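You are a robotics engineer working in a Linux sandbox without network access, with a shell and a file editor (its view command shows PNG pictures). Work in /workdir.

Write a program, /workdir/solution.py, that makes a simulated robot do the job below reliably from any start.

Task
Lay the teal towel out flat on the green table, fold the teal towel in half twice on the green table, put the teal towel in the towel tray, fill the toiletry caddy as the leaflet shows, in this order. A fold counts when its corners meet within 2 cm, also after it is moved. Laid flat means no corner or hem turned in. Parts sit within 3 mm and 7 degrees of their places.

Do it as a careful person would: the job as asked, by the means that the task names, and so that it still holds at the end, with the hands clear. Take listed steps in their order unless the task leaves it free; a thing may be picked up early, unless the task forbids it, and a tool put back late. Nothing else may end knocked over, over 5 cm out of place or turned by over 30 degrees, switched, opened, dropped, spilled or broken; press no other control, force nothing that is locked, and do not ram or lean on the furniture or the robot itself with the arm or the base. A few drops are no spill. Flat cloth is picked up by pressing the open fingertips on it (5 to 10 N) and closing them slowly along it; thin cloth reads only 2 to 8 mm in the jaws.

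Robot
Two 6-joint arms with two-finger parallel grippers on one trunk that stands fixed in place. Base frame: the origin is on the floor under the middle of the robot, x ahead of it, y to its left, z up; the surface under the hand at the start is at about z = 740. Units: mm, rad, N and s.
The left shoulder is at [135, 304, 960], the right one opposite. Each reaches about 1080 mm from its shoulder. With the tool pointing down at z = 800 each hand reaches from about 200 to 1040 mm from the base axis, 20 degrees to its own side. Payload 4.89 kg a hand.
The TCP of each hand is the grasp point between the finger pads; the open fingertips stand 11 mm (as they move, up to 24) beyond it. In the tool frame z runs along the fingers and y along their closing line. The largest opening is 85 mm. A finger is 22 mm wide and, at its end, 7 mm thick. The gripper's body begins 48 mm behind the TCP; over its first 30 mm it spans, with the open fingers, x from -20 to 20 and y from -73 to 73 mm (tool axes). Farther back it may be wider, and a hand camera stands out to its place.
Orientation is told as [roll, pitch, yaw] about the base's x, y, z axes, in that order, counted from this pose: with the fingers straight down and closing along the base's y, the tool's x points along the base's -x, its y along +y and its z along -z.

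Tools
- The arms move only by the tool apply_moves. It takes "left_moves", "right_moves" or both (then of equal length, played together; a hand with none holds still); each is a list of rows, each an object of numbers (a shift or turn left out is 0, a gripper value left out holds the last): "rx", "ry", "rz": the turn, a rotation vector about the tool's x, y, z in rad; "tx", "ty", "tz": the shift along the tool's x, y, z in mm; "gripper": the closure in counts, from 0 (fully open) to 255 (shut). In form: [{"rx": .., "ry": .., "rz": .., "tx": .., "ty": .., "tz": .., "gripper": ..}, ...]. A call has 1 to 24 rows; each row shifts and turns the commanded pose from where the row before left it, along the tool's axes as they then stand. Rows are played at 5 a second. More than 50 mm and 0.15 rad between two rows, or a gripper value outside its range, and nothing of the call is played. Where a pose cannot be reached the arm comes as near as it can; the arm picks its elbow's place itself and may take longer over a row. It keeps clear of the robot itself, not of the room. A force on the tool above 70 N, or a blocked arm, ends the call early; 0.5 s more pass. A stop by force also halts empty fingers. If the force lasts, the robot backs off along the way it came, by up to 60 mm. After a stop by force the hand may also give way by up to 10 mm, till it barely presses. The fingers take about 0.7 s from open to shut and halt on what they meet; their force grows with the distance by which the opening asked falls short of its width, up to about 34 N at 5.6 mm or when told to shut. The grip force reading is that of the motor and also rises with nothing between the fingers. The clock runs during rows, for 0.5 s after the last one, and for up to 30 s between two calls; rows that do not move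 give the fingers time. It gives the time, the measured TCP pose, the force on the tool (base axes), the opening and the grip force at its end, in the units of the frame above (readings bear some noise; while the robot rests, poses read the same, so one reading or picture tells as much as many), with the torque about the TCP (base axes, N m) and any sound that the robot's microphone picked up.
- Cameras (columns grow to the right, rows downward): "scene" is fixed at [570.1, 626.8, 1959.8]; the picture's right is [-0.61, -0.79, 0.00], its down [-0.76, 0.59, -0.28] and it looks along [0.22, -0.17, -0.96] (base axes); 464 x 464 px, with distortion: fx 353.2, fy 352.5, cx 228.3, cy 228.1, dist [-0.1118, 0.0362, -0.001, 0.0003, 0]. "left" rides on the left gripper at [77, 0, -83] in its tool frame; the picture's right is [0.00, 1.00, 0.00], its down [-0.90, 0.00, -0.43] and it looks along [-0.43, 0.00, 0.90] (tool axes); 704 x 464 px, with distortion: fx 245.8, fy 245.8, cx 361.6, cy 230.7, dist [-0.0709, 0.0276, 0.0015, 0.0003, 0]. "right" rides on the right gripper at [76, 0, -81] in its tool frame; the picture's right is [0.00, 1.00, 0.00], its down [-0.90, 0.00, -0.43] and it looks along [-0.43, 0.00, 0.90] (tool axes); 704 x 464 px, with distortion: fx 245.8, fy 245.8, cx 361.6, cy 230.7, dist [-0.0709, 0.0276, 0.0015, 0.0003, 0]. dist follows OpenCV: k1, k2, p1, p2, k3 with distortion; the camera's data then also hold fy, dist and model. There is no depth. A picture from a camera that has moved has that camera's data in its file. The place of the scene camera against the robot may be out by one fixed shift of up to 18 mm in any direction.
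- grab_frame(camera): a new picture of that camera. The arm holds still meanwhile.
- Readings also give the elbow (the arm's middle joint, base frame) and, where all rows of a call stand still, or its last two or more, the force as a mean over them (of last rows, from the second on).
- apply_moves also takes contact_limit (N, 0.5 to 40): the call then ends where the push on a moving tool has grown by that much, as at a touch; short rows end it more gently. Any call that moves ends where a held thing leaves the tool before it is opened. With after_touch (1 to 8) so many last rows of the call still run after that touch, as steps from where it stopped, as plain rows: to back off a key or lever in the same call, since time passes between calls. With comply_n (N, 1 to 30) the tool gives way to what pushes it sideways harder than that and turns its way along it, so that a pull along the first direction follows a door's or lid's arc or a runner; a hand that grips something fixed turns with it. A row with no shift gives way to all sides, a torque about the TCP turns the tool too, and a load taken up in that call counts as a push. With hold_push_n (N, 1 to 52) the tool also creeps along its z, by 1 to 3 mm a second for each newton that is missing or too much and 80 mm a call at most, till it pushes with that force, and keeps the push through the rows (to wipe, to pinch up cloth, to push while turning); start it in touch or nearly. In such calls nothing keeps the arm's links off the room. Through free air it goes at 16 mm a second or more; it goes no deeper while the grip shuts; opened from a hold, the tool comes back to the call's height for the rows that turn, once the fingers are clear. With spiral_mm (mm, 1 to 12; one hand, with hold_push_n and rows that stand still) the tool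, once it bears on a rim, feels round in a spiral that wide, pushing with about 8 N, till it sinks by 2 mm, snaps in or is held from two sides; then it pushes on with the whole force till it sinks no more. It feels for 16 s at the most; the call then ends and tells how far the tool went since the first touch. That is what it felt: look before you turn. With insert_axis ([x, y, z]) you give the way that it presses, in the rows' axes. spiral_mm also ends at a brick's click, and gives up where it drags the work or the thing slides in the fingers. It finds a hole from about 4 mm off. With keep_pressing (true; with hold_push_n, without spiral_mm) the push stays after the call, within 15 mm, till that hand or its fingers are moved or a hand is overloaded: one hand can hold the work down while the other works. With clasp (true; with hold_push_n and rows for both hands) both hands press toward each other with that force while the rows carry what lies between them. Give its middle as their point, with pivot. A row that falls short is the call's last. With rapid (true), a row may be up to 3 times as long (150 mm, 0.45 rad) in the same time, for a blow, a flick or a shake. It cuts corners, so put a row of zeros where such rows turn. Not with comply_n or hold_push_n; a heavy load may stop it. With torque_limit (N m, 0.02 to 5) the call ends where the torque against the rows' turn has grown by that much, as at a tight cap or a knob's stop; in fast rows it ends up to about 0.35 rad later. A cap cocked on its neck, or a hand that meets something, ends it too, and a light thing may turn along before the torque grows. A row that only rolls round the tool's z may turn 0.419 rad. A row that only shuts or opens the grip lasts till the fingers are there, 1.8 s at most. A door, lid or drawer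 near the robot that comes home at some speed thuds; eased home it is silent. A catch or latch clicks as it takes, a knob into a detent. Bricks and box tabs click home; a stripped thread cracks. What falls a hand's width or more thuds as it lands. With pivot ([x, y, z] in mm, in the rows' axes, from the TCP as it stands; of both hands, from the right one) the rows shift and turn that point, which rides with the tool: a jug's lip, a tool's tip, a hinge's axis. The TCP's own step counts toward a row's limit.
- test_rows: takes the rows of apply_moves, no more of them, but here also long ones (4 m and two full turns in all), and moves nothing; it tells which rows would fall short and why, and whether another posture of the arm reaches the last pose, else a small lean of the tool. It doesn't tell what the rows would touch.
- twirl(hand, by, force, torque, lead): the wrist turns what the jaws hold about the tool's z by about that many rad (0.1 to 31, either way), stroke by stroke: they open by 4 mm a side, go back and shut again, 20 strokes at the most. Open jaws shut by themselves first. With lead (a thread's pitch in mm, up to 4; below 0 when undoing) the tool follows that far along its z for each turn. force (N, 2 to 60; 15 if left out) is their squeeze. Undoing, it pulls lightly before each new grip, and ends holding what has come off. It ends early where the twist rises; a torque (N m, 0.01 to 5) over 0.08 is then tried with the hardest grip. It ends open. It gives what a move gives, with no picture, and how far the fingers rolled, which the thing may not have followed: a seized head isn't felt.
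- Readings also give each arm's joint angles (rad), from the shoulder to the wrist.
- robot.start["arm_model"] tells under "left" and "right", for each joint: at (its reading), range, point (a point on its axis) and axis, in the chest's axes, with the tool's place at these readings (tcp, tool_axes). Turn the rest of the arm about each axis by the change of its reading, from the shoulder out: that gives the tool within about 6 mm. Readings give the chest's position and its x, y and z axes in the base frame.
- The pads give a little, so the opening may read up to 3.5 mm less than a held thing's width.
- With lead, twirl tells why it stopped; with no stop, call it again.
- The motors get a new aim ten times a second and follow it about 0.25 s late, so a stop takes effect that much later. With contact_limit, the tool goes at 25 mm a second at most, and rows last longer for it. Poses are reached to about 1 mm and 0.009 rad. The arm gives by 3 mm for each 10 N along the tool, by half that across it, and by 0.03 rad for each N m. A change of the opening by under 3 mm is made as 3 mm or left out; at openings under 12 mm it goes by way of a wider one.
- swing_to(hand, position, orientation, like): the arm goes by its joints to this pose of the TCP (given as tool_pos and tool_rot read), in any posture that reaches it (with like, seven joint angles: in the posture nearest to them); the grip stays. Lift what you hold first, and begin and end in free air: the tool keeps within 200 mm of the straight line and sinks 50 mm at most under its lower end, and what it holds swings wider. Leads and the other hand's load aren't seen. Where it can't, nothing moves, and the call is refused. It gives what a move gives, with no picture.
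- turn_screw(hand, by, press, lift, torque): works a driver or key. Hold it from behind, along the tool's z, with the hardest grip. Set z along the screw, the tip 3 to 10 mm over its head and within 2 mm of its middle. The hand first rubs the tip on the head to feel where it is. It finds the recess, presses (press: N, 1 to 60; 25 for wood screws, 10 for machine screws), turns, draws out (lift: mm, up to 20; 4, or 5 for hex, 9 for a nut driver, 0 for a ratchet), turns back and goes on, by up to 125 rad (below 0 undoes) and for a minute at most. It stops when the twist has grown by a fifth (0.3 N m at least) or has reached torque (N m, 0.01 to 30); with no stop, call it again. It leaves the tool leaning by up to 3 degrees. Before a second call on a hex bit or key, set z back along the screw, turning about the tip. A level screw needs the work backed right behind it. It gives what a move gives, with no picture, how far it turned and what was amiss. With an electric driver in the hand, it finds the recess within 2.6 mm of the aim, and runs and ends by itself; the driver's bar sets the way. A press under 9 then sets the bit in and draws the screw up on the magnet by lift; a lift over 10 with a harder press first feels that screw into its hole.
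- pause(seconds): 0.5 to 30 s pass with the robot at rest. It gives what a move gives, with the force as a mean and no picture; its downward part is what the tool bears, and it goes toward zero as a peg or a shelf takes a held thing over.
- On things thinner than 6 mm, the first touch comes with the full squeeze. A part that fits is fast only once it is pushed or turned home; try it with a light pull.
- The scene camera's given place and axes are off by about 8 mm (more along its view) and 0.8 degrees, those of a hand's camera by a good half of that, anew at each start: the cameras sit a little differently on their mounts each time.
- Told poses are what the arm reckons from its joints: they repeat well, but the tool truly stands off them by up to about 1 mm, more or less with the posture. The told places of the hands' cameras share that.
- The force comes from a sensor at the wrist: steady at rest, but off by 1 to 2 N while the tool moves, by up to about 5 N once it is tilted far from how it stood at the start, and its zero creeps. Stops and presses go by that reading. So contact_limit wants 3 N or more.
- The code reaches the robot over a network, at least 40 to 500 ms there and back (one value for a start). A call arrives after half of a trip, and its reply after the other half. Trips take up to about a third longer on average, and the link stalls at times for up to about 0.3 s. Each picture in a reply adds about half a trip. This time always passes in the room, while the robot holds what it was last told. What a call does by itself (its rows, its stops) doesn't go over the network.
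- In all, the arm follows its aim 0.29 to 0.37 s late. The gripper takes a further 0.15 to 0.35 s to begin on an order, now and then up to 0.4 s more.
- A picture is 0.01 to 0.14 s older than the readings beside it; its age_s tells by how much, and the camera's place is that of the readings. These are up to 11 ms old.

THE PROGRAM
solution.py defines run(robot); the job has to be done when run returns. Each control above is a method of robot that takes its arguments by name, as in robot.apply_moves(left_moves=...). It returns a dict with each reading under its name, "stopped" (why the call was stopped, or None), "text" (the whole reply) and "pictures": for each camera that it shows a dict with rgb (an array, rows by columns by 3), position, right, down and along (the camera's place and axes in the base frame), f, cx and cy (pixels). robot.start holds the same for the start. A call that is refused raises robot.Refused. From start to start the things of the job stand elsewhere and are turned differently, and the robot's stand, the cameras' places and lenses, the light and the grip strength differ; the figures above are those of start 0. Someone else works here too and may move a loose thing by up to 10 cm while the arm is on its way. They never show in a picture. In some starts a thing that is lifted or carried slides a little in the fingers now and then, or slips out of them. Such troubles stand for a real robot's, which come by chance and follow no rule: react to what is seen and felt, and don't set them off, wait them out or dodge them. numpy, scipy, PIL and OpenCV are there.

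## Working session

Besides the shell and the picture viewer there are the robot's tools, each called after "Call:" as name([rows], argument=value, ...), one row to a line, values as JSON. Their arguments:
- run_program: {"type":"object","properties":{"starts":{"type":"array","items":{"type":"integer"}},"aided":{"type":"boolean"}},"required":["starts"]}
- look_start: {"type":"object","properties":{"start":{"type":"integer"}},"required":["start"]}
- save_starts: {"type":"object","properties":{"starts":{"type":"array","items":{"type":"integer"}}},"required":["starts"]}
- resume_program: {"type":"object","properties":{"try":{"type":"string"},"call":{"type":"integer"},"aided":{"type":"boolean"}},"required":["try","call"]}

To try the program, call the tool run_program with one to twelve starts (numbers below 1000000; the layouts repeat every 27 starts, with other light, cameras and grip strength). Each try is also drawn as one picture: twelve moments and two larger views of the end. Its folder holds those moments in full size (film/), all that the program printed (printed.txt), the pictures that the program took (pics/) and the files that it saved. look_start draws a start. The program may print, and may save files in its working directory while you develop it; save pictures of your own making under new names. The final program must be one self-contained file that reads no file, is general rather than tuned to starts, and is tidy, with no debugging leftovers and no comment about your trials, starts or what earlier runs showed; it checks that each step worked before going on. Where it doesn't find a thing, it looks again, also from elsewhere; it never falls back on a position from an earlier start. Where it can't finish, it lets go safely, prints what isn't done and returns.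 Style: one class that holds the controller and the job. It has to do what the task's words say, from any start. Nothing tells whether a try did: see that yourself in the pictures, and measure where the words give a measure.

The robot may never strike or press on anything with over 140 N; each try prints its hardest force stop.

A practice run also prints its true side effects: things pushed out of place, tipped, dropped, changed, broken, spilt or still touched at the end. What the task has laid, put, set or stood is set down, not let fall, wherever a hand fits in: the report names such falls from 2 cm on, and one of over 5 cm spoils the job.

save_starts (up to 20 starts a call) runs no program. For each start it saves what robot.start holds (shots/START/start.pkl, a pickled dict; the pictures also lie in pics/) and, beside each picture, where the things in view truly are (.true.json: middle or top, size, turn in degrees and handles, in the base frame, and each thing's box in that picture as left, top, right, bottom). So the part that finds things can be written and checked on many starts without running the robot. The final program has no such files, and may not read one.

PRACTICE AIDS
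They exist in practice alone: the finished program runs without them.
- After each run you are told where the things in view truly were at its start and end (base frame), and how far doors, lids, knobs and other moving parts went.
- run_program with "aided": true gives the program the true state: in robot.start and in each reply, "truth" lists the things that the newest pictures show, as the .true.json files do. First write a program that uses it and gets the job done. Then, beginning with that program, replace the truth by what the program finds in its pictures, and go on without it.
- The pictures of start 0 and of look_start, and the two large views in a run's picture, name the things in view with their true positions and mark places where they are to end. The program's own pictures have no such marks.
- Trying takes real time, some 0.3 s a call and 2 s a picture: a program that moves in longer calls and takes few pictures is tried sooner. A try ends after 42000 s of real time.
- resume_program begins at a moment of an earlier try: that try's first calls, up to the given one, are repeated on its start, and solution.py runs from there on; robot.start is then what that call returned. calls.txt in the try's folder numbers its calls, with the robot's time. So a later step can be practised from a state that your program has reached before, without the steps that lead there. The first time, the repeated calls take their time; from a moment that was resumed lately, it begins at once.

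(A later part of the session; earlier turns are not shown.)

```bash
cd /workdir; cat src/30_towel.py
```

```text
    # ------------------------------------------------------------ seeing the towel

    def overview(self, centre, span=420, spread=70):
        """Two pictures from above a point of the table, their long side across the table."""
        views = []
        for side in (-1, 1):
            target = self.world(centre + np.array([side * spread, 0]))
            turn = wrap(self.heading - azimuth('left', target) - .2)
            if posture('left', *self.pose('left'))[2] < turn - PI / 2 and turn > .4:
                turn -= PI
            views.append(self.look_at(target, span, turn))
        return views

    def find_edge(self):
        """Set the table's near edge exactly, from the left hand's camera."""
        for centre in ((0, 130), (0, 60), (0, 220)):
            views = self.overview(np.array(centre), 330)
            top = largest(ndimage.binary_opening(share(views, ('table', 'teal'), self.world(MAP)) > .5, iterations=2))
            edge = MAP[top.argmax(0), np.arange(MAP.shape[1])]
            edge = edge[(np.abs(edge[:, 0]) < 200) & (np.abs(edge[:, 1]) < 80)]
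            if len(edge) > 150:
                du, dv, u, v = cv2.fitLine(edge.astype(np.float32), cv2.DIST_HUBER, 0, .01, .01).ravel()
                self.origin, self.heading = self.world((0, v - u * dv / du - .7))[:2], self.heading - math.atan(dv / du)
                return
        raise RuntimeError("the table's edge was not found")

    def see_towel(self, centre, span, layers):
        """The towel's shape; also notes what else takes up room on the table."""
        self.withdraw()
        for offset in ((0, 0), (0, -60), (260, 0), (-160, 0)):
            views = self.overview(np.add(centre, offset), span)
            bare, teal = (share(views, colours, self.world(MAP, layers * LAYER - 2)) for colours in (('table', 'grey'), ('teal',)))
            other = share(views, set(PALETTE) - {'table', 'grey', 'teal'}, self.world(MAP))
            self.taken = ndimage.binary_opening((self.taken & (bare < .4)) | (other > .6), iterations=2) & (MAP[..., 1] > 8)
            shape = trace(teal > .55)
            if shape:
                return shape
        raise RuntimeError('the towel was not found')

    def corner_near(self, views, point, within, layers=1):
        """The towel's corner that lies next to a point."""
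        shape = trace(share(views, ['teal'], self.world(MAP, layers * LAYER - 2)) > .55)
        corners = [corner for corner in (shape.corners if shape else []) if norm(corner.point - point) < within]
        if not corners:
            raise RuntimeError('a corner of the towel is not where it should be')
        return min(corners, key=lambda corner: corner.flaw + norm(corner.point - point) / 6), shape

    @staticmethod
    def rectangle(shape):
        """The shape's corners nearest to those of the box around it: near and far toward -u, near and far toward u."""
        box = cv2.boxPoints(cv2.minAreaRect(shape.line.astype(np.float32)))
        box = [box[(box @ way).argmax()] for way in ((-1, -1), (-1, 1), (1, -1), (1, 1))]
        return [min(shape.corners + [Corner(point, None, 99)], key=lambda corner: norm(corner.point - point) + 40 * (corner.flaw == 99))
                for point in box]

    def is_flat(self, shape):
        a, b, c, d = corners = self.rectangle(shape)
        sides = np.array([norm(one.point - other.point) for one, other in ((a, c), (b, d), (a, b), (c, d))])
        return (max(corner.flaw for corner in corners) < 13 and shape.area > .965 * TOWEL_WIDTH * TOWEL_LENGTH
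                and np.abs(sides - np.repeat([TOWEL_WIDTH, TOWEL_LENGTH], 2)).max() < 14
                and shape.line[:, 1].min() > 2 and self.room(shape.line).min() > -6)

    @staticmethod
    def is_folded(shape, size):
        """Whether the outline is a full rectangle of this size; a layer that is out of place enlarges it."""
        sides = np.sort(cv2.minAreaRect(shape.line.astype(np.float32))[1])
        return bool(np.all(np.abs(sides - np.sort(size)) < 14)) and shape.area > .88 * sides.prod()

    # ------------------------------------------------------------ room on the table

    def room(self, points):
        """The distance from points of the table to the nearest thing on it other than the towel."""
        free = ndimage.distance_transform_edt(~self.taken) - ndimage.distance_transform_edt(self.taken)
        columns, rows = np.moveaxis(np.round((points - MAP[0, 0]) / MAP_PITCH).astype(int), -1, 0)
        return MAP_PITCH * free[rows.clip(0, len(free) - 1), columns.clip(0, len(free.T) - 1)]

    def choose_spot(self, size, nearest, farthest, merit, turns=np.linspace(-.12, .12, 9)):
        """Where to draw a cloth of some size onto the table, by free room and by merit(at).

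        The spot is its near corner toward -u and its turn; at(x, y) gives a point of the cloth for all spots.
        """
        u, v, turn = (axis.ravel() for axis in np.meshgrid(np.arange(-260, -60, 3.0), np.arange(nearest, farthest, 6.0), turns))
        corners = np.c_[u, v + size[0] * np.maximum(-turn, 0)]

        def at(x, y):
            return corners + x * unit(turn) + y * unit(turn + PI / 2)

        rim = [at(x, y) for x in (0, size[0]) for y in np.arange(size[1], -farthest, -12)]
        rim += [at(x, size[1]) for x in np.arange(0, size[0], 20)]
        room = self.room(np.array(rim)).min(0)
        best = (np.minimum(room, 24) + 6 * np.minimum(room - 7, 0) + merit(at) - 50 * np.abs(turn)).argmax()
        return np.r_[corners[best], turn[best]]

    def strain(self, hand, points, easy):
        """How far points of the table lie beyond a distance from an arm's base."""
        return np.maximum(distance(hand, self.world(points)) - easy, 0)

    def flat_spot(self):
        return self.choose_spot((TOWEL_WIDTH, TOWEL_LENGTH + 8), 28, 50, lambda at: (
            at(0, 0)[:, 1] / 30 - (self.strain('right', at(INSET, 0), 990) / 20) ** 2
            - (self.strain('left', at(TOWEL_WIDTH - INSET, 385), 1020) / 20) ** 2))

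    def fold_spot(self):
        """Where to make the first fold, so that the right hand has room to take its side edge for the second."""
        tall = np.array([self.on_table(pose) for pose, _ in self.last_seen.values() if pose[2] > self.table_z + 45] + [(0, 1e4)])

        def merit(at):
            grip = at(12, 172) - at(0, 0) * (0, 1) - (0, OVERHANG)
            gap = outside(tall - grip[:, None] + (32, 0), (110, 70)).min(1) - 15
            return 2 * np.minimum(gap, 14) - 2 * self.strain('right', grip, 972) - at(0, 0)[:, 1] / 6

        return self.choose_spot((TOWEL_WIDTH + 6, 240), 14, 15, merit)

    def lane_edge(self, depth):
        """The least u at which cloth can be laid on the table, from its near edge to some depth."""
        return self.choose_spot((210, depth), 30, 31, lambda at: -at(0, 0)[:, 0] / 5, [0])[0]

    # ------------------------------------------------------------ handling cloth

    def tip(self, hand):
        """A hand's fingertips as u, v and height over the table."""
        position, axes = self.pose(hand)
        tip = position + TIP * axes[:, 2]
        return np.r_[self.on_table(tip), tip[2] - self.table_z]

    def has_cloth(self, hand):
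        return 1.2 < self.opening(hand) < 20

    def square(self, right, left, height, back=0.0, lean=.2):
        """Both hands at two points, closing across the table, or turned back from that by an angle."""
        tip = self.world(left, height)
        for more in np.arange(0, .6, .02):
            pose = aim('left', tip, self.heading + PI + back + more, azimuth('left', tip))
            if -MAX_WRIST < posture('left', *pose)[2] < 1:
                break
        return {'right': outward('right', self.world(right, height), lean, back * .94), 'left': pose}

    def withdraw(self):
        """Take the empty right hand out of the way."""
        u, v, height = self.tip('right')
        if u > -330 and not self.has_cloth('right'):
            self.move({'right': outward('right', self.world((u - 20, v), max(height, 170)), .3)},
                      {'right': outward('right', self.world((-400, 250), 280), .5)}, rest=0)

    def carry(self, *stations, **options):
        if not self.move(*stations, **options) or not all(map(self.has_cloth, stations[0])):
            raise RuntimeError('the towel slipped from the fingers')

    def pinch(self, poses, opening=35, corner=None, layers=1):
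        """Pinch up cloth at poses, given by hand, whose fingertips are on the table, if a corner is still there."""
        def lifted(height):
            return {hand: (position + (height + 11 * norm(axes[:2, 2])) * UP, axes) for hand, (position, axes) in poses.items()}

        self.move(lifted(130), opening=opening, rest=2)
        if corner is not None:
            self.corner_near([self.look()], corner, 9, layers)
        self.move(lifted(30), step=30)
        for hand in poses:
            self.move({hand: lifted(-6)[hand]}, step=5, contact_limit=4, rest=0)
        closing = [{'gripper': round(count)} for count in (*np.linspace((85 - opening) * 3, 210, 5), 255)]
        self.play({hand: closing + [{}] * 3 for hand in poses}, hold_push_n=7)
        if not all(map(self.has_cloth, poses)):
            raise RuntimeError('the fingers did not catch the towel')

    def let_go(self, hands, opening=45):
        self.set_fingers(hands, opening)
        self.shift(hands, 90 * UP, step=25, rest=0)

    def put_down(self):
        """Lay whatever cloth the hands hold along the free lane, and let go."""
        hands = [hand for hand in HANDS if self.has_cloth(hand)]
        if all(self.tip(hand)[2] < 35 for hand in hands):
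            hands = []
        for hand in HANDS:
            if hand not in hands:
                self.set_fingers([hand], 45)
                self.shift([hand], max(150 - self.tip(hand)[2], 0) * UP, step=25, rest=0)
        if hands == ['right']:
            self.park('left')
        self.withdraw()
        if hands:
            width = min(norm(self.tip('left') - self.tip('right')), 200) * (len(hands) - 1)
            u = self.flat_spot()[0] + (TOWEL_WIDTH - width) / 2
            u -= self.strain('right', (u, 140), 1030) * ('right' in hands)
            start, height = self.tip(hands[0])[1], self.tip(hands[0])[2]
            path = [self.square((u, v), (u + width, v), z) for v, z in ((start, max(height, 200)), (140, 550), (160, 400), (370, 30))]
            self.move(*({hand: station[hand] for hand in hands} for station in path), step=25)
            self.let_go(hands)

    def take_end(self, right, left):
        """Pinch up the two corners of the near end; gives the distance between the hands."""
        end = np.r_[right, bearing(left - right)]
        grips = placed(end, [(INSET, 10), (norm(left - right) - INSET, 10)])
        self.pinch(self.square(*grips, 0, -end[2], 0), corner=left)
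        self.carry(self.square(*grips + (0, 25), 80, -end[2]), self.square(*grips + (0, 10), 280, -end[2]), step=35, rest=0)
        return norm(grips[1] - grips[0]) - 1

    def drape(self, spot, width, stretch=False):
        """Hang the towel beyond the near edge and start drawing it over that edge toward a spot.

        Gives held(y, height): the hands' poses that keep it straight, y counted from the spot.
        """
        def held(y, height):
            grips = placed(spot, [(TOWEL_WIDTH - INSET - width, y + lead), (TOWEL_WIDTH - INSET, y)])
            return self.square(*grips, height, -spot[2])

        lead, edge = 0, -placed(spot, (TOWEL_WIDTH / 2, 0))[1]
        self.carry(held(edge - 85, 425), step=30, rest=2)
        if stretch:
            width = 285
            self.move({'right': held(edge - 85, 425)['right']}, step=5, contact_limit=3.5)
            width = norm(self.tip('left') - self.tip('right')) - 6
        self.carry(*(held(edge + y, height) for y, height in ((-85, 300), (-45, 245), (15, 165), (215, 105))), step=30, rest=2)
        across = np.arange(TOWEL_WIDTH - 90, TOWEL_WIDTH + 60)
        points = placed(spot, np.stack(np.meshgrid(across, edge + np.arange(25, 45, 4)), -1))
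        covered = share([self.look()], ['teal'], self.world(points, 10)).mean(0) > .5
        if covered.any():
            lead = np.clip(width * (across[covered].max() - TOWEL_WIDTH) / 200, -45, 45)
        return held

    # ------------------------------------------------------------ laying the towel flat

    def free_end(self, shape):
        """The right and the left corner of a short edge that faces the robot within reach, if there is one."""
        ends = []
        for right, left in itertools.permutations(shape.corners, 2):
            edge = left.point - right.point
            if (shape.area > .6 * TOWEL_WIDTH * TOWEL_LENGTH and -25 < norm(edge) - TOWEL_WIDTH < 15 and edge[0] > .85 * norm(edge)
                    and max(left.flaw, right.flaw) < 14 and (left.inward + right.inward)[1] > 1 and min(left.point[1], right.point[1]) > 1
                    and not self.strain('right', right.point, 1050) and not self.strain('left', left.point, 960)):
                ends.append((left.flaw + right.flaw, len(ends), (right.point, left.point)))
        return min(ends)[2] if ends else None

    def spread(self, width, stretch=False):
        """Draw the towel that both hands hold by a short edge out over the table, and let go."""
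        held = self.drape(self.flat_spot(), width, stretch)
        self.carry(held(340, 55), held(386, 12), step=25, rest=2)
        self.let_go(HANDS, 35)

    def first_corner(self, shape):
        """Where to take a crumpled towel: at a sharp corner near the robot, else far out on its rim."""
        centre, options = shape.line.mean(0), list(shape.corners)
        for point in shape.line[::15]:
            inward = unit(bearing(centre - point))
            options.append(Corner(point + INSET * inward, inward, 100 - norm(point - centre) / 10))
        for corner in sorted(options, key=lambda corner: corner.flaw + corner.point[1] / 40):
            point = corner.point + INSET * corner.inward
            if self.room(point) > 22 and point[1] > 20 and not self.strain('left', point, 1060):
                return corner
        return Corner(centre, unit(0), 0)

    def corner_grip(self, hand, corner, depth=INSET):
        """The pose for pinching a corner: closing along its bisector, if the hand can stand upright there."""
        tip = self.world(corner.point + depth * corner.inward)
        if hand == 'left' and distance(hand, tip) < 940:
            yaws = [yaw for yaw in self.heading - bearing(corner.inward) + np.array([PI, -PI]) / 2 if self.can_turn_to(tip[:2], yaw)]
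            return aim(hand, tip, min(yaws, key=lambda yaw: math.cos(yaw - self.heading)), azimuth(hand, tip))
        across = corner.inward @ unit(self.heading - azimuth(hand, tip))
        return outward(hand, self.world(corner.point + (depth + 14 * across ** 4) * corner.inward))

    def open_out(self, shape, depth):
        """Get hold of a diagonal, from it of a short edge, and lay the towel out.

        The lowest point of a hanging towel is a corner, and below two opposite corners the other two hang free.
        Each is laid on the table to be pinched up. If the first grip was not at a corner, one is left lying open.
        """
        corner = self.first_corner(shape)
        self.pinch({'left': self.corner_grip('left', corner, depth)})
        tail = self.lay_tail(corner.inward)
        width = norm(self.tip('left') - raised(tail.point, 0))
        if width < 420:
            self.carry({'left': outward('left', self.world((50, 350), 30))}, step=25)
            return self.let_go(['left'])
        self.pinch({'right': self.corner_grip('right', tail)})
        end = np.array([self.flat_spot()[0] + 35, 360, -.35])
        self.carry({'right': outward('right', self.world(self.tip('right')[:2] + (10, 0), 170), .5)}, step=30, rest=0)
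        for path, rest in ((((250, 380),), 6), (((250, 290), (200, 230), (70, 115), (0, 55)), 1)):
            self.carry(*({hand: outward(hand, self.world(placed(end, (offset, -back)), height), lean)
                          for hand, offset, lean in (('right', 0, .8), ('left', width + 10, 0))} for back, height in path),
                       step=25, rest=rest)
        self.let_go(['left'])
        self.take_flap(end[:2] + (55, -235))

    def lay_tail(self, inward):
        """Lift the towel by the left hand and draw it out along the table; gives the corner that trails."""
        spot = np.array([self.lane_edge(100) + 22, 90, .5])
        yaw = coordinates('left', *self.pose('left'))[3] + bearing(inward) - spot[2] + self.variant * PI

        def held(x, height):
            tip = self.world(placed(spot, (x, 0)), height)
            return {'left': aim('left', tip, yaw + PI * (not self.can_turn_to(tip[:2], yaw)), azimuth('left', tip))}

        self.shift(['left'], 110 * UP, step=30, rest=0)
        for turn in (PI, PI / 3, 0):
            self.carry(held(200, 380), held(130, 580), held(-20, 590), step=30, rest=5)
            self.carry(held(-20, 505), held(430, 170), step=22)
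            self.move({'right': outward('right', self.world(spot[:2] - (20, 0), 150), .45)}, opening=85, rest=2)
            shape = trace(share([self.look('right')], ['teal'], self.world(MAP, 3)) > .55)
            for corner in sorted(shape.corners if shape else [], key=lambda corner: corner.point @ unit(spot[2]))[:1]:
                if corner.flaw < 10 and self.room(corner.point) > 3 and not self.strain('right', corner.point, 1025):
                    return corner
            self.withdraw()
            yaw += turn
        raise RuntimeError("the towel's lowest corner did not come to lie open")

    def take_flap(self, expected):
        """With the left hand, take the corner that shares a short edge with the right hand's; then spread the towel."""
        corner, _ = self.corner_near(self.overview(expected + (40, -20), 300, 40), expected, 80)
        turn = bearing(corner.inward) - PI / 4
        right, left = self.tip('right')[:2], corner.point + turned((10, INSET), turn)
        self.pinch({'left': self.square(right, left, 0, PI / 2 - turn)['left']})
        width = min(norm(self.tip('left') - self.tip('right')), 225)

        def held(offset, height, back):
            return {'right': outward('right', self.world(right + offset, height), .3),
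                    'left': self.square(right, right + offset + width * unit(-back), height, back)['left']}

        self.carry({'left': self.square(right, left, 70, PI / 2 - turn)['left'], 'right': self.pose('right')},
                   held((20, -10), 200, .42 * PI), held((25, -70), 380, .2 * PI), held((20, -220), 460, 0), step=30, rest=0)
        self.spread(width, stretch=True)

    # ------------------------------------------------------------ folding

    def lower_edge(self, expected, layers):
        """The corner toward u of the edge that lies on the table, and that edge's turn, as a spot."""
        corner, shape = self.corner_near([self.look()], expected[:2], 60, layers)
        offsets = turned(shape.line - corner.point, -expected[2])
        edge = shape.line[(offsets[:, 0] < -10) & (offsets[:, 0] > -200) & (np.abs(offsets[:, 1]) < 20)]
        return np.r_[corner.point, (bearing(straight_line(edge[edge[:, 0].argsort()])[1]) + expected[2]) / 2]

    def fold_across(self, end):
        """First fold: take the near corners, draw the towel over the table's edge and bring them back onto its far end."""
        spot = self.fold_spot()
        width = self.take_end(*end)
        held = self.drape(spot, width)
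        self.carry(held(285, 200), held(250, 175), held(215, 165), step=25, rest=2)
        spot = self.lower_edge(np.r_[placed(spot, (TOWEL_WIDTH, 0)), spot[2] + .02], 1)
        self.carry(*(self.square(*placed(spot, [(-13 - width, y), (-13, y)]), height, -spot[2])
                     for y, height in ((211, 159), (137, 149), (81, 106), (48, 64), (29, 24))), step=20, rest=2)
        self.let_go(HANDS)
        return placed(spot, (-TOWEL_WIDTH / 2, TOWEL_LENGTH / 4))

    def slide(self, point, offset):
        """Press lightly on the folded towel and slide it over the table."""
        def pressing(height):
            return aim('left', self.world(point, height), self.heading + PI / 2, 0)

        self.go(*pressing(90), opening=70, rest=0)
        self.go(*pressing(30), step=25)
        self.go(*pressing(-12), step=4, contact_limit=3.5, rest=0)
        self.shift(['left'], self.world(offset) - self.world((0, 0)), step=12, hold_push_n=3, rest=2)
        self.shift(['left'], 90 * UP, step=25, rest=0)

    def sideways(self, point, height, degrees, lean):
        """The left hand pointing along a direction of the table, one finger under the other."""
        toward = self.heading - math.radians(degrees)
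        axes = attitude(toward + PI / 2, lean * unit(toward))
        return {'left': (self.world(point, height) - TIP * axes[:, 2], axes)}

    def take_side(self, shape):
        """Take the side edge of the once folded towel; gives how far the left grip is from the hem.

        A pinch would shift the loose corners against each other, so they are slid over the table's edge and clamped.
        """
        near, far, other, _ = (corner.point for corner in self.rectangle(shape))
        length = norm(far - near)
        self.slide((near + other) / 2 + (0, 65), (0, -OVERHANG - near[1]))
        far, shape = self.corner_near(self.overview(near * (1, 0) + (50, 70), 270, 30), (far[0], length - OVERHANG), 30, 2)
        side = shape.line[(np.abs(shape.line[:, 0] - far.point[0]) < 40) & (np.abs(shape.line[:, 1] - 20) < 15)].mean(0)
        spot = np.r_[far.point, bearing(far.point - side) - PI / 2]
        back = (far.point[1] + 4) / math.cos(spot[2]) + 22 * math.tan(spot[2])
        if not 12 < length - back < 36:
            raise RuntimeError('the towel did not slide as far as it should')
        grip = placed(spot, (22, -back))
        self.move(self.sideways(grip - (0, 45), 150, 85, .9), self.sideways(grip - (4, 45), 13, 85, 1.2), opening=85, rest=0)
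        self.move(self.sideways(grip, 10, 85, 1.2), step=15)
        self.set_fingers(['left'], 0)
        self.pinch({'right': outward('right', self.world(placed(spot, (12, -33)), 6), .22, PI / 2 - .1)}, 40)
        if min(map(self.opening, HANDS)) < 5:
            raise RuntimeError('the fingers caught only one layer')
        return length - back

    def fold_along(self, shape):
        """Second fold: take the side edge, turn the towel in the air, draw it over the table's edge and fold it."""
        u = self.lane_edge(215) + 36
        inset = self.take_side(shape)
        right = self.tip('right')[:2]
        width = norm(self.tip('left')[:2] - right) - 3

        def held(at, height, back=0.0, degrees=140, lean=.7, nearer=0, lower=0):
            left = at + turned((math.sqrt(width ** 2 - nearer ** 2 - lower ** 2), -nearer), -back)
            return {'right': self.square(at, left, height, back, .3)['right'], **self.sideways(left, height - lower, degrees, lean)}

        clear = right[0] + 75 - self.strain('right', right + (75, 0), 1045)
        self.carry(held(right + (30, 0), 70, PI / 2, 88, 1.15), step=20, rest=0)
        self.carry(held((clear, right[1]), 200, .45 * PI, 97, 1.0), held((clear, right[1] - 40), 305, .3 * PI, 120, .9),
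                   held((u, -45), 310, 0, 150, .9, lower=20), step=30, rest=4)
        self.carry(*(held((u, v), height, nearer=nearer, lower=20 - nearer) for v, height, nearer in (
            (-45, 230, 0), (45, 215, 2), (115, 195, 5), (255, 120, 14), (200, 112, 12))),
            held((u, 158), 110, 0, 148, .75, 10, 6), step=22, rest=2)
        spot = self.lower_edge(np.array([u + width + inset, 48, 0]), 2)
        self.carry(*(held(placed(spot, (-inset - width, y)), height, -spot[2], degrees, lean, nearer) for y, height, degrees, lean, nearer in (
            (110, 104, 148, .75, 8), (72, 79, 155, .8, 9), (50, 53, 162, .85, 10), (38, 32, 165, .85, 12))), step=20, rest=2)
        self.set_fingers(['left'], 30)
        self.shift(['left'], -60 * self.pose('left')[1][:, 2] - 12 * UP, step=15, rest=0)
        self.let_go(HANDS)
        return placed(spot, (-TOWEL_LENGTH / 4, TOWEL_WIDTH / 4))

    # ------------------------------------------------------------ into the tray

    def find_tray(self):
        """The tray's middle and its turn, counted so that its short side runs about along u."""
        for centre in ((300, 210), (380, 210), (300, 120), (300, 320)):
            views = self.overview(np.array(centre), 380)
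            wood = [share(views, ('board', 'wood', 'dark wood', 'orange', 'brown', 'terracotta', 'white'), self.world(MAP, height)) > .5
                    for height in (0, TRAY_HEIGHT)]
            patch = largest(ndimage.binary_opening(wood[0] & wood[1] & (MAP[..., 0] > 0) & (MAP[..., 1] > 4), iterations=3))
            if patch.any():
                middle, sides, degrees = cv2.minAreaRect(MAP[patch].astype(np.float32))
                if norm(np.sort(sides) - TRAY_INSIDE - 12) < 20:
                    return np.array(middle), wrap(math.radians(degrees + 90 * (sides[0] > sides[1])), PI)
        raise RuntimeError('the towel tray was not found')

    def put_in_tray(self, shape):
        """Slide the folded towel's loose corners over the table's edge, clamp them and lay the towel into the tray."""
        middle, turn = self.tray = self.find_tray()
        corner = self.rectangle(shape)[2].point
        self.slide(corner + (-95, 65), (0, -42 - corner[1]))
        corner = self.corner_near(self.overview(corner * (1, 0) + (-40, 0), 240, 30), (corner[0], -42), 50, 3)[0].point
        way, grip = unit(math.radians(142)), np.array([corner[0] - 40, -13])
        self.move(self.sideways(grip - 60 * way, 140, 142, 1.2), self.sideways(grip - 80 * way, 13, 142, 1.2), opening=85)
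        self.move(self.sideways(grip, 11, 142, 1.2), step=15)
        self.set_fingers(['left'], 0)
        self.carry(*(self.sideways(grip + ahead * way, height, 142, 1.2) for ahead, height in ((15, 70), (70, 160), (90, 245))), step=20)
        degrees = math.degrees(turn) + 47
        way = unit(math.radians(degrees))
        grip = middle + turned((-82, -110), turn) + 45 * way
        self.carry(self.sideways(grip + 140 * way, 235, degrees - 13, 1.25), step=30, rest=4)
        self.carry(*(self.sideways(grip + ahead * way, height, degrees - aside, lean) for ahead, height, aside, lean in (
            (140, 175, 13, 1.25), (85, 120, 0, 1.15), (35, 65, 0, 1.05), (0, 46, 0, 1.0))), step=10, rest=2)
        self.set_fingers(['left'], 28)
        self.move(self.sideways(grip - 55 * way, 55, degrees, 1.0), self.sideways(grip - 70 * way, 140, degrees, .8), step=12)
```

```bash
cd /workdir; cat src/35_job.py src/40_caddy.py src/90_run.py
```

```text
    # ------------------------------------------------------------ the towel's part of the job

    def lies_in_tray(self, shape):
        middle, turn = self.tray
        return outside(turned(shape.line - middle, -turn), TRAY_INSIDE).max() < 6

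    def do_towel(self, rounds=24):
        """Look at the towel and take the step that its state calls for, till it lies folded in the tray."""
        folds, lays, mishaps = 0, 0, 0
        for _ in range(rounds):
            shape = self.see_towel(*self.towel_view)
            self.towel_view = WHOLE_LANE
            if folds and not self.is_folded(shape, FOLDED_SIZES[folds]):
                shape = self.see_towel(shape.line.mean(0), 420, 2 * folds)
                if not self.is_folded(shape, FOLDED_SIZES[folds]):
                    folds = 0
                    continue
            if folds == 2 and self.tray and self.lies_in_tray(shape):
                return
            end = self.free_end(shape)
            try:
                if folds == 2 and self.room(shape.line).min() > 0:
                    self.put_in_tray(shape)
                    self.towel_view = self.tray[0], 300, 5
                elif folds == 1:
                    self.towel_view, folds = (self.fold_along(shape), 260, 4), 2
                elif end and self.is_flat(shape):
                    self.towel_view, folds, lays = (self.fold_across(end), 330, 2), 1, 0
                elif end and lays < 3:
                    lays += 1
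                    self.spread(self.take_end(*end))
                else:
                    folds, lays = 0, 0
                    self.open_out(shape, INSET + 6 * (mishaps % 3))
            except RuntimeError as mishap:
                print(mishap)
                mishaps += 1
                self.put_down()
        raise RuntimeError('the towel does not lie folded in its tray')

    # ------------------------------------------------------------ finding toiletries

    def find_part(self, views, part, centre, half, in_caddy=False):
        """A loose part's top as x, y, z, yaw and whether it lies on its side; None if it is not in the views."""
        pitch = 2.0 if half > 60 else 1.0
        cells = grid(centre, half, pitch)
        free = (self.on_table(cells)[..., 1] > 0) & (self.on_table(cells)[..., 1] < 520)
        for other in self.seated:
            free &= norm(cells - self.place_of(other)) > other.top[0] / 2 + 8
        over_caddy = outside(turned(cells - self.caddy[:2], -self.caddy[3]), CADDY_SIZE) < 0
        bases = [(self.table_z + BOARD_HEIGHT, ~over_caddy), (self.table_z, ~over_caddy)]
        bases += [(self.caddy[2], over_caddy), (self.caddy[2] - POCKET_DEPTH, over_caddy)] * in_caddy
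        shapes = [(part.height, part.top, False)] + [(BOTTLE_WIDTH / 2, (BOTTLE_BODY, BOTTLE_WIDTH), True)] * (part in BOTTLES)
        best = .15, None
        for (base, region), (height, size, lying) in itertools.product(bases, shapes):
            score, yaws = match(self.part_area(views, part, raised(cells, base + height), lying), size, pitch)
            score *= free & region
            for _ in range(2):
                cell = np.unravel_index(score.argmax(), score.shape)
                if score[cell] < best[0]:
                    break
                guess = np.r_[cells[cell], base + height, yaws[cell]]
                fitted, agreement = fit_outline(views, flat_model(*outline(size)), guess, (4, 4, .15, .1), (pitch + .7, 1.5, 1),
                                                far_side=not lying)
                merit = score[cell] * agreement / (1 + ((fitted[2] - guess[2]) / 4) ** 2)
                if agreement > .4 and merit > best[0]:
                    best = merit, (np.r_[fitted[:2], guess[2], fitted[3]], lying)
                score[norm(cells - cells[cell]) < 25] = 0
        return best[1]

    @staticmethod
    def part_area(views, part, points, lying):
        """How much a level grid of points looks like the top of a part."""
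        pitch = points[0, 1, 0] - points[0, 0, 0]
        if part in BOTTLES and not lying:
            shoulder = cv2.GaussianBlur(share(views, [part.colour], points - 20 * UP), (0, 0), 10 / pitch)
            return share(views, ['white'], points) * np.minimum(5 * shoulder, 1)
        area = share(views, [part.colour], points)
        if lying or part.colour == 'terracotta':
            area = cv2.morphologyEx(area, cv2.MORPH_CLOSE, cv2.getStructuringElement(cv2.MORPH_ELLIPSE, (int(36 / pitch) | 1,) * 2))
        return area

    def place_of(self, part):
        return self.caddy[:2] + turned(part.place, self.caddy[3])

    def survey(self, attempt=0):
        """Look over the board from three sides and note where the loose parts are; later attempts look wider."""
        self.rise()
        views = [self.look_at(self.world(self.board + np.multiply(offset, 1 + attempt / 2)), 320, turn)
                 for offset, turn in (((0, -50), -1.2), ((0, 0), .3), ((-60, 20), 1.9), ((110, 0), 1.0))[:3 + (attempt > 0)]]
        self.track_caddy(views)
        self.last_seen = {}
        for part in PARTS:
            found = part not in self.seated and self.find_part(views, part, self.world(self.board)[:2], 330 + 50 * attempt, attempt > 1)
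            if found:
                self.last_seen[part] = found

    def rise(self, height=150):
        climb = self.table_z + height - self.pose('left')[0][2]
        if climb > 0:
            self.shift(['left'], climb * UP, rest=0)

    def circle(self, xy, count, height=150):
        """Pictures with the upright, open hand over one point, at evenly spread turns of the wrist."""
        self.rise(height)
        position = raised(xy, self.table_z + height)
        first = math.copysign(PI - PI / count, posture('left', *self.pose('left'))[2])
        views = []
        for turn in np.linspace(first, -first, count):
            self.go(position, attitude(posture('left', position, TOOL_DOWN)[1] + turn), opening=85, rest=2)
            views.append(self.look())
        return views

    def inspect(self, part):
        """Find a part and look at it from all round; gives its pose, whether it lies, and the views."""
        for attempt in range(5):
            if part not in self.last_seen:
                self.survey(attempt)
            if part not in self.last_seen:
                continue
            pose, _ = self.last_seen.pop(part)
            views = self.circle(pose[:2], 4 if part in BOTTLES else 3)
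            found = self.find_part(views, part, pose[:2], 50, attempt > 1)
            if found:
                self.last_seen[part] = found
                if norm(found[0][:2] - pose[:2]) < 15:
                    return (*found, views)
        raise RuntimeError(f'the {part.name} was not found')

    @staticmethod
    def label_facing(part, pose, views):
        """The bearing of the pale label on a standing bottle."""
        around = np.radians(np.arange(360))
        heights = pose[2] - part.height + np.r_[24:42:2, 12:18:2, 48:54:2]
        surface = raised(np.tile(pose[:2] + BOTTLE_WIDTH / 2 * unit(around), (len(heights), 1, 1)), heights[:, None])
        pale, weights = [], []
        for view in views:
            tint = sample(view, view['tint'], surface)[..., :2]
            pale.append(norm(tint[:9].mean(0) - tint[9:].mean(0)))
            weights.append(np.maximum(np.cos(around - bearing(view['position'] - pose[:3])) - .45, 1e-3) ** 2 * np.isfinite(pale[-1]))
        pale = (np.nan_to_num(pale) * weights).sum(0) / (np.sum(weights, 0) + 1e-9)
        beyond = np.abs(wrap(around[:, None] - around)) - LABEL_HALF_ANGLE
        return around[(-np.sign(beyond) * (np.exp(-(beyond / .15) ** 2) + .1) @ pale).argmax()]

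    # ------------------------------------------------------------ handling toiletries

    def gap_to_others(self, part, points, height):
        """The least gap between points and the things other than a part that reach over a height."""
        gaps = [outside(turned(points - at[:2], -at[3]), (90, 30) if lying else other.foot or other.top).min()
                for other, (at, lying) in self.last_seen.items() if other is not part and at[2] + 15 * lying > height]
        gaps += [norm(points - self.place_of(other)).min() - other.top[0] / 2 for other in self.seated]
        if self.caddy[2] > height:
            gaps.append(outside(turned(points - self.caddy[:2], -self.caddy[3]), CADDY_SIZE).min())
        return min(gaps + [200])

    def free_place(self, part):
        """A clear place on the near part of the table, to stand a part on."""
        places = [(u, v) for u in range(-140, 0, 20) for v in (100, 150)]
        return self.world(max(places, key=lambda place: min(
            self.room(np.array(place)), self.gap_to_others(part, self.world([place])[:, :2], 0), 100) - place[1] / 10))[:2]

    def choose_yaws(self, part, pose, facing):
        """The tool's yaw for taking a part, and its yaw against the caddy for setting it down."""
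        fingers = np.array([(x, y * (part.top[0] / 2 + 16)) for x in (-11, 0, 11) for y in (-1, 1)])
        plans = []
        for pick in (pose[3] + np.array([PI / 2, -PI / 2]) if len(part.top) == 2 else np.arange(0, 2 * PI, PI / 12)):
            room = min(self.gap_to_others(part, pose[:2] + turned(fingers, pick), pose[2] - part.hold - 3), 12)
            if facing is None:
                puts = [PI / 2, -PI / 2] + [PI / 2 - .3, PI / 2 + .3] * (len(part.top) == 1)
            else:
                puts = [pick - facing - PI / 2]
            for put in puts:
                if self.can_turn_to(pose[:2], pick) and self.can_turn_to(self.place_of(part), self.caddy[3] + put):
                    plans.append((room - abs(wrap(put - PI / 2)) - .2 * abs(wrap(self.caddy[3] + put - pick)), pick, put))
        return max(plans)[1:]

    def settle(self, point, axes, drop):
        """Bring the point that lies a drop below the TCP to a place, as nearly as the arm can."""
        for _ in range(3):
            self.go(point - drop * axes[:, 2], axes, step=20, rest=2)
            position, now = self.pose('left')
            if norm((point - position - drop * now[:, 2])[:2]) < .35:
                break

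    def take(self, part, pose, yaw):
        """Grip a standing part by its top; False if it has moved meanwhile or is not held."""
        width, axes = part.top[0], attitude(yaw)
        self.go(raised(pose[:2], self.pose('left')[0][2]), axes, opening=min(width + 16, 85), rest=0)
        self.settle(pose[:3] + 14 * UP, axes, fingertip(width))
        again, agreement = fit_outline([self.look()], flat_model(*outline(part.top)), pose, (4, 4, .1, .1), (2, 1.2), far_side=True)
        if agreement < .35 or norm(again[:2] - pose[:2]) > 2.5:
            return False
        if not self.shift(['left'], -(14 + part.hold) * UP, step=5, contact_limit=6):
            return False
        self.set_fingers(['left'], width - 5)
        return self.holds(width)

    def holds(self, width):
        return width - 4 < self.opening('left') < width + 3 and self.reading['left_gripper_force'] > 5

    def release(self, width):
        self.set_fingers(['left'], min(width + 9, 85))
        self.shift(['left'], -22 * self.pose('left')[1][:, 2], step=8, rest=0)

    def seat(self, part, axes, drop):
        """Lower a held part into its place; True if it went all the way."""
        floor = self.caddy[2] - POCKET_DEPTH + part.seat

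        def short():
            return self.pose('left')[0][2] - drop - floor > 4

        self.settle(raised(self.place_of(part), floor + 16), axes, drop)
        self.shift(['left'], -18 * UP, step=2, contact_limit=4)
        if short() and self.holds(part.top[0]):
            self.play({'left': [{}] * 3}, hold_push_n=8, spiral_mm=4)
        return not short()

    def put_in(self, part):
        """One try at moving a part to its place in the caddy; what does not go in is stood on the table."""
        pose, lying, views = self.inspect(part)
        if lying:
            return self.stand_up(part, pose, views)
        width = part.top[0]
        pick, put = self.choose_yaws(part, pose, self.label_facing(part, pose, views) if part in BOTTLES else None)
        del self.last_seen[part]
        if not self.take(part, pose, pick):
            return self.release(width + 7)
        drop = self.pose('left')[0][2] - pose[2] + part.height
        height = self.table_z + 106 + drop
        self.go(raised(pose[:2], height), attitude(pick), step=25, rest=0)
        for offset in ((0, 0), (0, -30)):
            if not self.holds(width):
                break
            self.go(raised(self.place_of(part) + turned(offset, self.caddy[3]), height), attitude(self.caddy[3] + put), step=30, rest=2)
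            if self.track_caddy([self.look(load=part)]) and self.holds(width):
                self.go(raised(self.place_of(part), height), attitude(self.caddy[3] + put), rest=0)
                if self.seat(part, attitude(self.caddy[3] + put), drop):
                    self.seated.add(part)
                    return self.release(width)
                self.rise(height - self.table_z)
        if self.holds(width):
            self.set_down(self.free_place(part), self.pose('left')[1], drop * UP)
        self.release(width + 7)

    def set_down(self, xy, axes, over_foot):
        """Stand the held part on the table; over_foot leads from its foot to the TCP."""
        position = raised(xy, self.table_z) + over_foot
        self.move({'left': (position + 110 * UP, axes)}, {'left': (position + 14 * UP, axes)}, step=25)
        self.shift(['left'], -20 * UP, step=2, contact_limit=3.5)

    def stand_up(self, part, pose, views):
        """Take a lying bottle across its body and stand it on the table, the hand level and beyond the table's edge."""
        del self.last_seen[part]
        ends = [grid(pose[:2] + side * (BOTTLE_BODY / 2 + 8) * unit(pose[3]), 5, 1) for side in (1, -1)]
        cap = pose[3] + PI * np.argmax([share(views, ['white'], raised(end, pose[2] + 5)).mean() for end in ends])
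        cap += next(aside for aside in (0, .1, -.1, .2, -.2, .3, -.3) if self.can_turn_to(pose[:2], cap + aside + PI))
        axes = attitude(cap + PI, -.15 * unit(cap))
        middle = pose[:3] + raised(8 * unit(cap), 0)
        self.go(middle - 110 * axes[:, 2], axes, opening=56, rest=0)
        self.go(middle - 50 * axes[:, 2], axes)
        if self.go(middle - 14 * axes[:, 2], axes, step=5, contact_limit=6):
            self.set_fingers(['left'], BOTTLE_WIDTH - 5)
            self.rise(170)
        if not self.holds(BOTTLE_WIDTH):
            return self.release(47)
        place, toward = self.free_place(part), self.heading - PI / 2
        self.go(raised(place, self.table_z + 170), attitude(toward + PI), step=30, rest=0)
        axes = attitude(toward + PI, (PI / 2 - .15) * unit(toward))
        self.set_down(place, axes, (BOTTLE_BODY / 2 + 8) * UP - 14 * axes[:, 2])
        self.release(47)
        self.move({'left': (raised(place - 60 * unit(toward), self.table_z + 130), axes)},
                  {'left': (raised(place, self.table_z + 170), attitude(toward + PI))}, step=25, rest=0)
        self.last_seen[part] = np.r_[place, self.table_z + part.height, 0], False

    # ------------------------------------------------------------ the caddy's part of the job

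    def misplaced(self):
        """The parts that are not to be seen in their places; the pot is judged by its lid."""
        views = self.circle(self.caddy[:2], 4, 190)
        self.track_caddy(views)
        wrong = set()
        for part in self.seated:
            expected = np.r_[self.place_of(part), self.caddy[2] - POCKET_DEPTH + part.seat + part.height, self.caddy[3]]
            fitted, agreement = fit_outline(views, flat_model(*outline(part.top)), expected, (4, 4, 1, .1), (2, 1.2), far_side=True)
            covered = any(other.place == part.place and other.seat > part.seat for other in self.seated)
            if not covered and (agreement < .3 or norm(fitted[:2] - expected[:2]) > 4 or abs(fitted[2] - expected[2]) > 5):
                wrong.add(part)
        return wrong

    def do_caddy(self):
        """Put the parts in, in the leaflet's order, till all are seen in their places."""
        self.park('right')
        self.survey()
        for _ in range(3):
            for part in PARTS:
                for _ in range(5):
                    if part not in self.seated:
                        self.put_in(part)
                if part not in self.seated:
                    raise RuntimeError(f'the {part.name} did not go into its place')
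            self.seated -= self.misplaced()
            if len(self.seated) == len(PARTS):
                return
        raise RuntimeError('not all toiletries are in their places')

    # ------------------------------------------------------------ the whole job

    def get_bearings(self):
        self.board = self.table_patch(self.find_table(), -1)
        self.calibrate('right')
        self.park('right')
        self.calibrate('left')
        self.find_edge()
        self.survey()

    def clear_away(self):
        """Set down what the hands still hold and take them back."""
        if self.heading is not None and any(map(self.has_cloth, HANDS)):
            self.put_down()
        elif self.reading['left_gripper_force'] > 5 and self.opening('left') < 62:
            self.shift(['left'], (self.table_z - self.pose('left')[0][2]) * UP, step=5, contact_limit=4)
            self.release(self.opening('left'))
        for hand in HANDS:
            self.park(hand)

    def work(self):
        steps = [('finding the table and the caddy', self.get_bearings),
                 ('laying out, folding and putting away the towel', self.do_towel),
                 ('filling the caddy', self.do_caddy)]
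        try:
            while steps:
                steps[0][1]()
                steps.pop(0)
        except (RuntimeError, ValueError, self.robot.Refused) as failure:
            print(f'Stopped: {failure}. Not done:', '; '.join(name for name, _ in steps))
        self.clear_away()


def run(robot):
    Housekeeper(robot).work()
```

```bash
cd /workdir; cat dev/build.sh dev/mk.py dev/tail1.py dev/tail2.py dev/r4.py; ls dev
```

```text
#!/bin/bash
cd /workdir; cat src/[0-8]*.py dev/tail1.py dev/tail2.py dev/$1.py > solution.py; python3 -m py_compile solution.py; python3 -m pyflakes solution.py 2>/dev/null
import sys,pickle
key=lambda n: round(sum(pickle.load(open(f'/workdir/shots/{n}/start.pkl','rb'))['left_tool_pos']),1)
caddy=[key(n) for n in sys.argv[2:] if n[0]!='v']; var=[key(n[1:]) for n in sys.argv[2:] if n[0]=='v']
open('/workdir/dev/r4.py','w').write(f'''def run(robot):
    k=DevT(Spy(robot)); k.variant=int(any(abs(sum(robot.start['left_tool_pos'])-c)<.4 for c in {var})); print('RESULT variant',k.variant); k.setup()
    try:
        if any(abs(sum(robot.start['left_tool_pos'])-c)<.4 for c in {caddy}):
            sh=k.see_towel(*WHOLE_LANE); k.taken|=cv2.fillPoly(np.zeros(k.taken.shape,np.uint8),[((sh.line-MAP[0,0])/MAP_PITCH).astype(np.int32)],1)>0
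            k.do_caddy()
        else: k.do_towel({sys.argv[1]})
        print('RESULT done t%d'%k.robot.time)
    except RuntimeError as e: print('FAILED',e)
''')
print(caddy)


# ======================= dev harness
import builtins
def print(*a):
    with open('log.txt','a') as f: builtins.print(*a,file=f)
    if str(a[0]).startswith(('RESULT','FAILED')): builtins.print(*a)
np.set_printoptions(precision=1,suppress=True,linewidth=200)
NAMES=dict(zip([p.name for p in PARTS],['shampoo bottle','conditioner bottle','shower gel bottle','body lotion bottle','lip balm tin','cotton bud pot','soap dish','pot lid','lavender soap']))
class Spy:
    def __init__(s,r): s.r=r; s.start=r.start; s.truth={t['name']:t for t in r.start.get('truth') or []}; s.Refused=r.Refused; s.n=0; s.pics=0; s.was={}; s.watch=True; s.hard=''; s.time=0
    def __getattr__(s,name):
        def call(**kw):
            r=getattr(s.r,name)(**kw); s.n+=1; s.time=r.get('time',s.time)
            for t in r.get('truth') or []:
                s.truth[t['name']]=t
                if s.watch and 'centre' in t and 'towel' not in t['name']:
                    o=s.was.setdefault(t['name'],t)
                    if norm(np.subtract(t['centre'],o['centre']))>3: print('RESULT MOVED #%d'%s.n,t['name'],np.subtract(t['centre'],o['centre']).round().tolist()); s.was[t['name']]=t
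            if 'left_tool_pos' in r:
                extra=[l for l in r['text'].split('chest axes')[-1].split('\n')[1:] if l and 'changed by as much' not in l]
                hard=[l for l in extra if 'hardest press' in l]; extra=[l for l in extra if 'hardest press' not in l]
                if hard and hard[0]!=s.hard: s.hard=hard[0]; print('RESULT #%d'%s.n,hard[0])
                if extra or (r['stopped'] and not kw.get('contact_limit')): print('    #%d'%s.n,str(r['stopped'])[:70],'|',' | '.join(extra)[:260])
            return r
        return call
_fit=fit_outline; LASTFIT=[None]
def fit_outline(*a,**k):
    r=_fit(*a,**k); LASTFIT[0]=r; return r
class Dev(Housekeeper):
    def T(s,n): return s.robot.truth.get(NAMES.get(n,n))
    def say(s,*a): print('#%d t%d'%(s.robot.n,s.robot.time),*a)
    def inspect(s,part):
        r=super().inspect(part); t=s.T(part.name)
        s.say('inspect',part.name,r[0],'lying' if r[1] else '', (np.r_[r[0][:2]-t['centre'][:2],r[0][2]-t['foot_top_z'][1]],t['yaw'],t['tilt']) if t else ''); return r
    def take(s,part,pose,yaw):
        r=super().take(part,pose,yaw); s.say(' take',r,'check',LASTFIT[0][0][:2]-pose[:2],'%.2f'%LASTFIT[0][1],'at',s.pose('left')[0]-pose[:3],'open',s.opening('left'),s.reading['left_gripper_force']); return r
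    def settle(s,point,axes,drop):
        n=s.robot.n; super().settle(point,axes,drop); p,R=s.pose('left'); s.say('  settle',s.robot.n-n,point-p-drop*R[:,2])
    def track_caddy(s,views):
        old=s.caddy.copy(); r=super().track_caddy(views); s.say('  caddy',r,'%.2f'%LASTFIT[0][1],(s.caddy-old)*[1,1,1,57.3]); return r
    def seat(s,part,axes,drop):
        r=super().seat(part,axes,drop); p,R=s.pose('left')
        s.say(' seat',r,'foot over caddy top %.1f'%(p[2]-drop-s.caddy[2]),'xy',(p+drop*R[:,2])[:2]-s.place_of(part),'F',s.reading['left_force'],'open',s.opening('left')); return r
    def report(s):
        c=s.T('toiletry caddy')
        if not c: return
        a=math.radians(c['yaw']); print('caddy',c['centre'],c['yaw'],c['tilt'])
        for p in PARTS:
            t=s.T(p.name); print('  %-15s'%p.name,turned(np.subtract(t['centre'][:2],c['centre'][:2]),-a)-p.place,t['foot_top_z'],'yaw',wrap(t['yaw']-c['yaw'],360),'tilt',t['tilt'])
def fmt(a): return '('+','.join('%d'%round(x) for x in np.ravel(a))+')'
class DevT(Dev):
    def tw(s,tag):
        t=s.T('teal towel')
        if not t: return s.say(tag)
        K=np.array(t['own_corners']); Q=np.c_[s.on_table(K),K[:,2]-740]
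        s.say(tag,' '.join(fmt(q) for q in Q),'open',t['lies_open'],'top',int(t['top_z']-740))
        return Q
    def see_towel(s,*a,**k):
        r=super().see_towel(*a,**k); s.save(); s.tw('SEE'); print('      area %.3f'%(r.area/295/410),'box',fmt(np.sort(cv2.minAreaRect(r.line.astype(np.float32))[1])),'room %d'%s.room(r.line).min(),' '.join(fmt(c.point)+'f%.0f'%c.flaw for c in r.corners)); return r
    def corner_near(s,views,point,*a):
        try: r=super().corner_near(views,point,*a)
        finally: s.tw('NEAR '+fmt(point))
        print('      found',r[0].point,'f%.0f'%r[0].flaw); return r
    def pinch(s,poses,*a,**k):
        try: super().pinch(poses,*a,**k)
        finally: s.say('pinch',*[h[0]+fmt(s.tip(h))+' o%.1f'%s.opening(h) for h in poses])
    def carry(s,*st,**k):
        try: super().carry(*st,**k)
        finally:
            e={h:s.pose(h)[0]-st[-1][h][0] for h in st[-1]}
            s.tw(' carry '+' '.join(h[0]+fmt(s.tip(h))+(' OFF'+fmt(e[h]) if norm(e[h])>6 else '')+(' F%d'%norm(s.reading[h+'_force']) if norm(s.reading[h+'_force'])>6 else '') for h in st[0])+' |')
    def lay_tail(s,*a):
        r=super().lay_tail(*a); s.say('tail',fmt(r.point),'f%.0f'%r.flaw,'in %.0f'%math.degrees(bearing(r.inward)),'d %.0f'%norm(s.tip('left')-raised(r.point,0))); return r
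    def do_caddy(s):
        s.robot.watch=False; super().do_caddy()
    def calibrate(s,h):
        super().calibrate(h); s.say('cal',h,s.caddy*[1,1,1,57.3],s.mount[h]*[1,1,1,57.3,57.3,57.3],'%.2f'%LASTFIT[0][1])
    def save(s):
        import pickle,zlib
        open('state.bin','wb').write(zlib.compress(pickle.dumps({k:({PARTS.index(p):x for p,x in v.items()} if k=='last_seen' else v) for k,v in s.__dict__.items() if k in('mount','tints','table_z','origin','heading','board','caddy','tray','taken','last_seen')})))
    def load(s,blob):
        import pickle,zlib,base64
        s.__dict__.update(pickle.loads(zlib.decompress(base64.b64decode(blob)))); s.last_seen={PARTS[i]:x for i,x in s.last_seen.items()}
    def slide(s,*a):
        s.tw(' preslide'); super().slide(*a); s.tw(' slid')
    def lower_edge(s,*a):
        r=super().lower_edge(*a); s.say('  lower',r*[1,1,57.3]); return r
    def take_side(s,*a):
        r=super().take_side(*a); s.tw(' side inset %.0f l%s o%.1f'%(r,fmt(s.tip('left')),s.opening('left'))); return r
    def label_facing(s,part,pose,views):
        r=super().label_facing(part,pose,views); t=s.T(part.name); s.say('  label err',t and '%.0f'%wrap(math.degrees(r)+90-t['yaw'],360)); return r
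    def misplaced(s):
        r=super().misplaced(); print('RESULT misplaced',[p.name for p in r],'t%d'%s.robot.time); s.report(); return r
    def let_go(s,*a):
        super().let_go(*a); s.tw(' letgo')
    def flat_spot(s):
        r=super().flat_spot(); s.say('  flatspot',r*[1,1,57.3]); return r
    def fold_spot(s):
        r=super().fold_spot(); s.say('  foldspot',r*[1,1,57.3]); return r
    def find_tray(s):
        r=super().find_tray(); t=s.T('towel tray inside'); s.say('tray',r[0],'%.1f'%math.degrees(r[1]),t and (s.on_table(np.array(t['top'])),wrap(math.degrees(s.heading)-t['yaw'],180))); return r
    def gap(s,tag,pairs):
        Q=s.tw(tag)
        if Q is None: return
        if pairs==1:
            m=min(([(0,1),(3,2)],[(0,3),(1,2)]),key=lambda m:sum(norm(Q[i,:2]-Q[j,:2]) for i,j in m))
            out=sorted((Q[i,0],(Q[i]-Q[j])[:2]*np.sign(Q[i,2]-Q[j,2])) for i,j in m)
            print('RESULT',tag,'top-bottom',[o[1].round() .tolist() for o in out])
        else:
            Q=Q[Q[:,2].argsort()]; print('RESULT',tag,'max %.0f'%max(norm(a[:2]-b[:2]) for a in Q for b in Q),' '.join(fmt(q-Q[0]) for q in Q[1:]))
    def drape(s,*a):
        h=super().drape(*a); s.say('  drape',{n:np.round(c.cell_contents,1).tolist() for n,c in zip(h.__code__.co_freevars,h.__closure__) if n in('lead','width')}); return h
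    def is_flat(s,shape):
        r=super().is_flat(shape)
        if r: print('RESULT flat t%d'%s.robot.time)
        return r
    def is_folded(s,shape,size):
        r=super().is_folded(shape,size); s.gap('fold%d %s box%s t%d'%(1+(size[0]<250),r,fmt(np.sort(cv2.minAreaRect(shape.line.astype(np.float32))[1])),s.robot.time),1+(size[0]<250)); return r
    def setup(k):
        k.get_bearings()
        t=k.T('green table'); k.say('table',k.on_table(np.array(t['top'])),'%.2f'%math.degrees(k.heading),'z %.1f'%k.table_z)
        k.say('parts',len(k.last_seen))
def run(robot):
    k=DevT(Spy(robot)); k.variant=int(any(abs(sum(robot.start['left_tool_pos'])-c)<.4 for c in [2044.1, 2103.2, 2067.0, 1995.2, 2081.0, 1826.3])); print('RESULT variant',k.variant); k.setup()
    try:
        if any(abs(sum(robot.start['left_tool_pos'])-c)<.4 for c in []):
            sh=k.see_towel(*WHOLE_LANE); k.taken|=cv2.fillPoly(np.zeros(k.taken.shape,np.uint8),[((sh.line-MAP[0,0])/MAP_PITCH).astype(np.int32)],1)>0
            k.do_caddy()
        else: k.do_towel(6)
        print('RESULT done t%d'%k.robot.time)
    except RuntimeError as e: print('FAILED',e)
base.py
build.sh
cal021.pkl
e1.py
e10.py
e11.py
e12.py
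e13.py
e14.py
e15.py
e16.py
e17.py
e18.py
e19.py
e2.py
e3.py
e4.py
e5.py
e6.py
e7.py
e8.py
e9.py
lab1.py
lab2.py
labels.py
lane.py
last.sh
lay.py
layouts.py
leaf.py
map.py
mk.py
mock.py
mont.py
r1.py
r2.py
r3.py
r4.py
reachtab.py
t1.py
tail1.py
tail2.py
tailt.py
tailv.py
traytab.py
v1.py
v2.py
v3.py
v4.py
v5.py
vis.py
```

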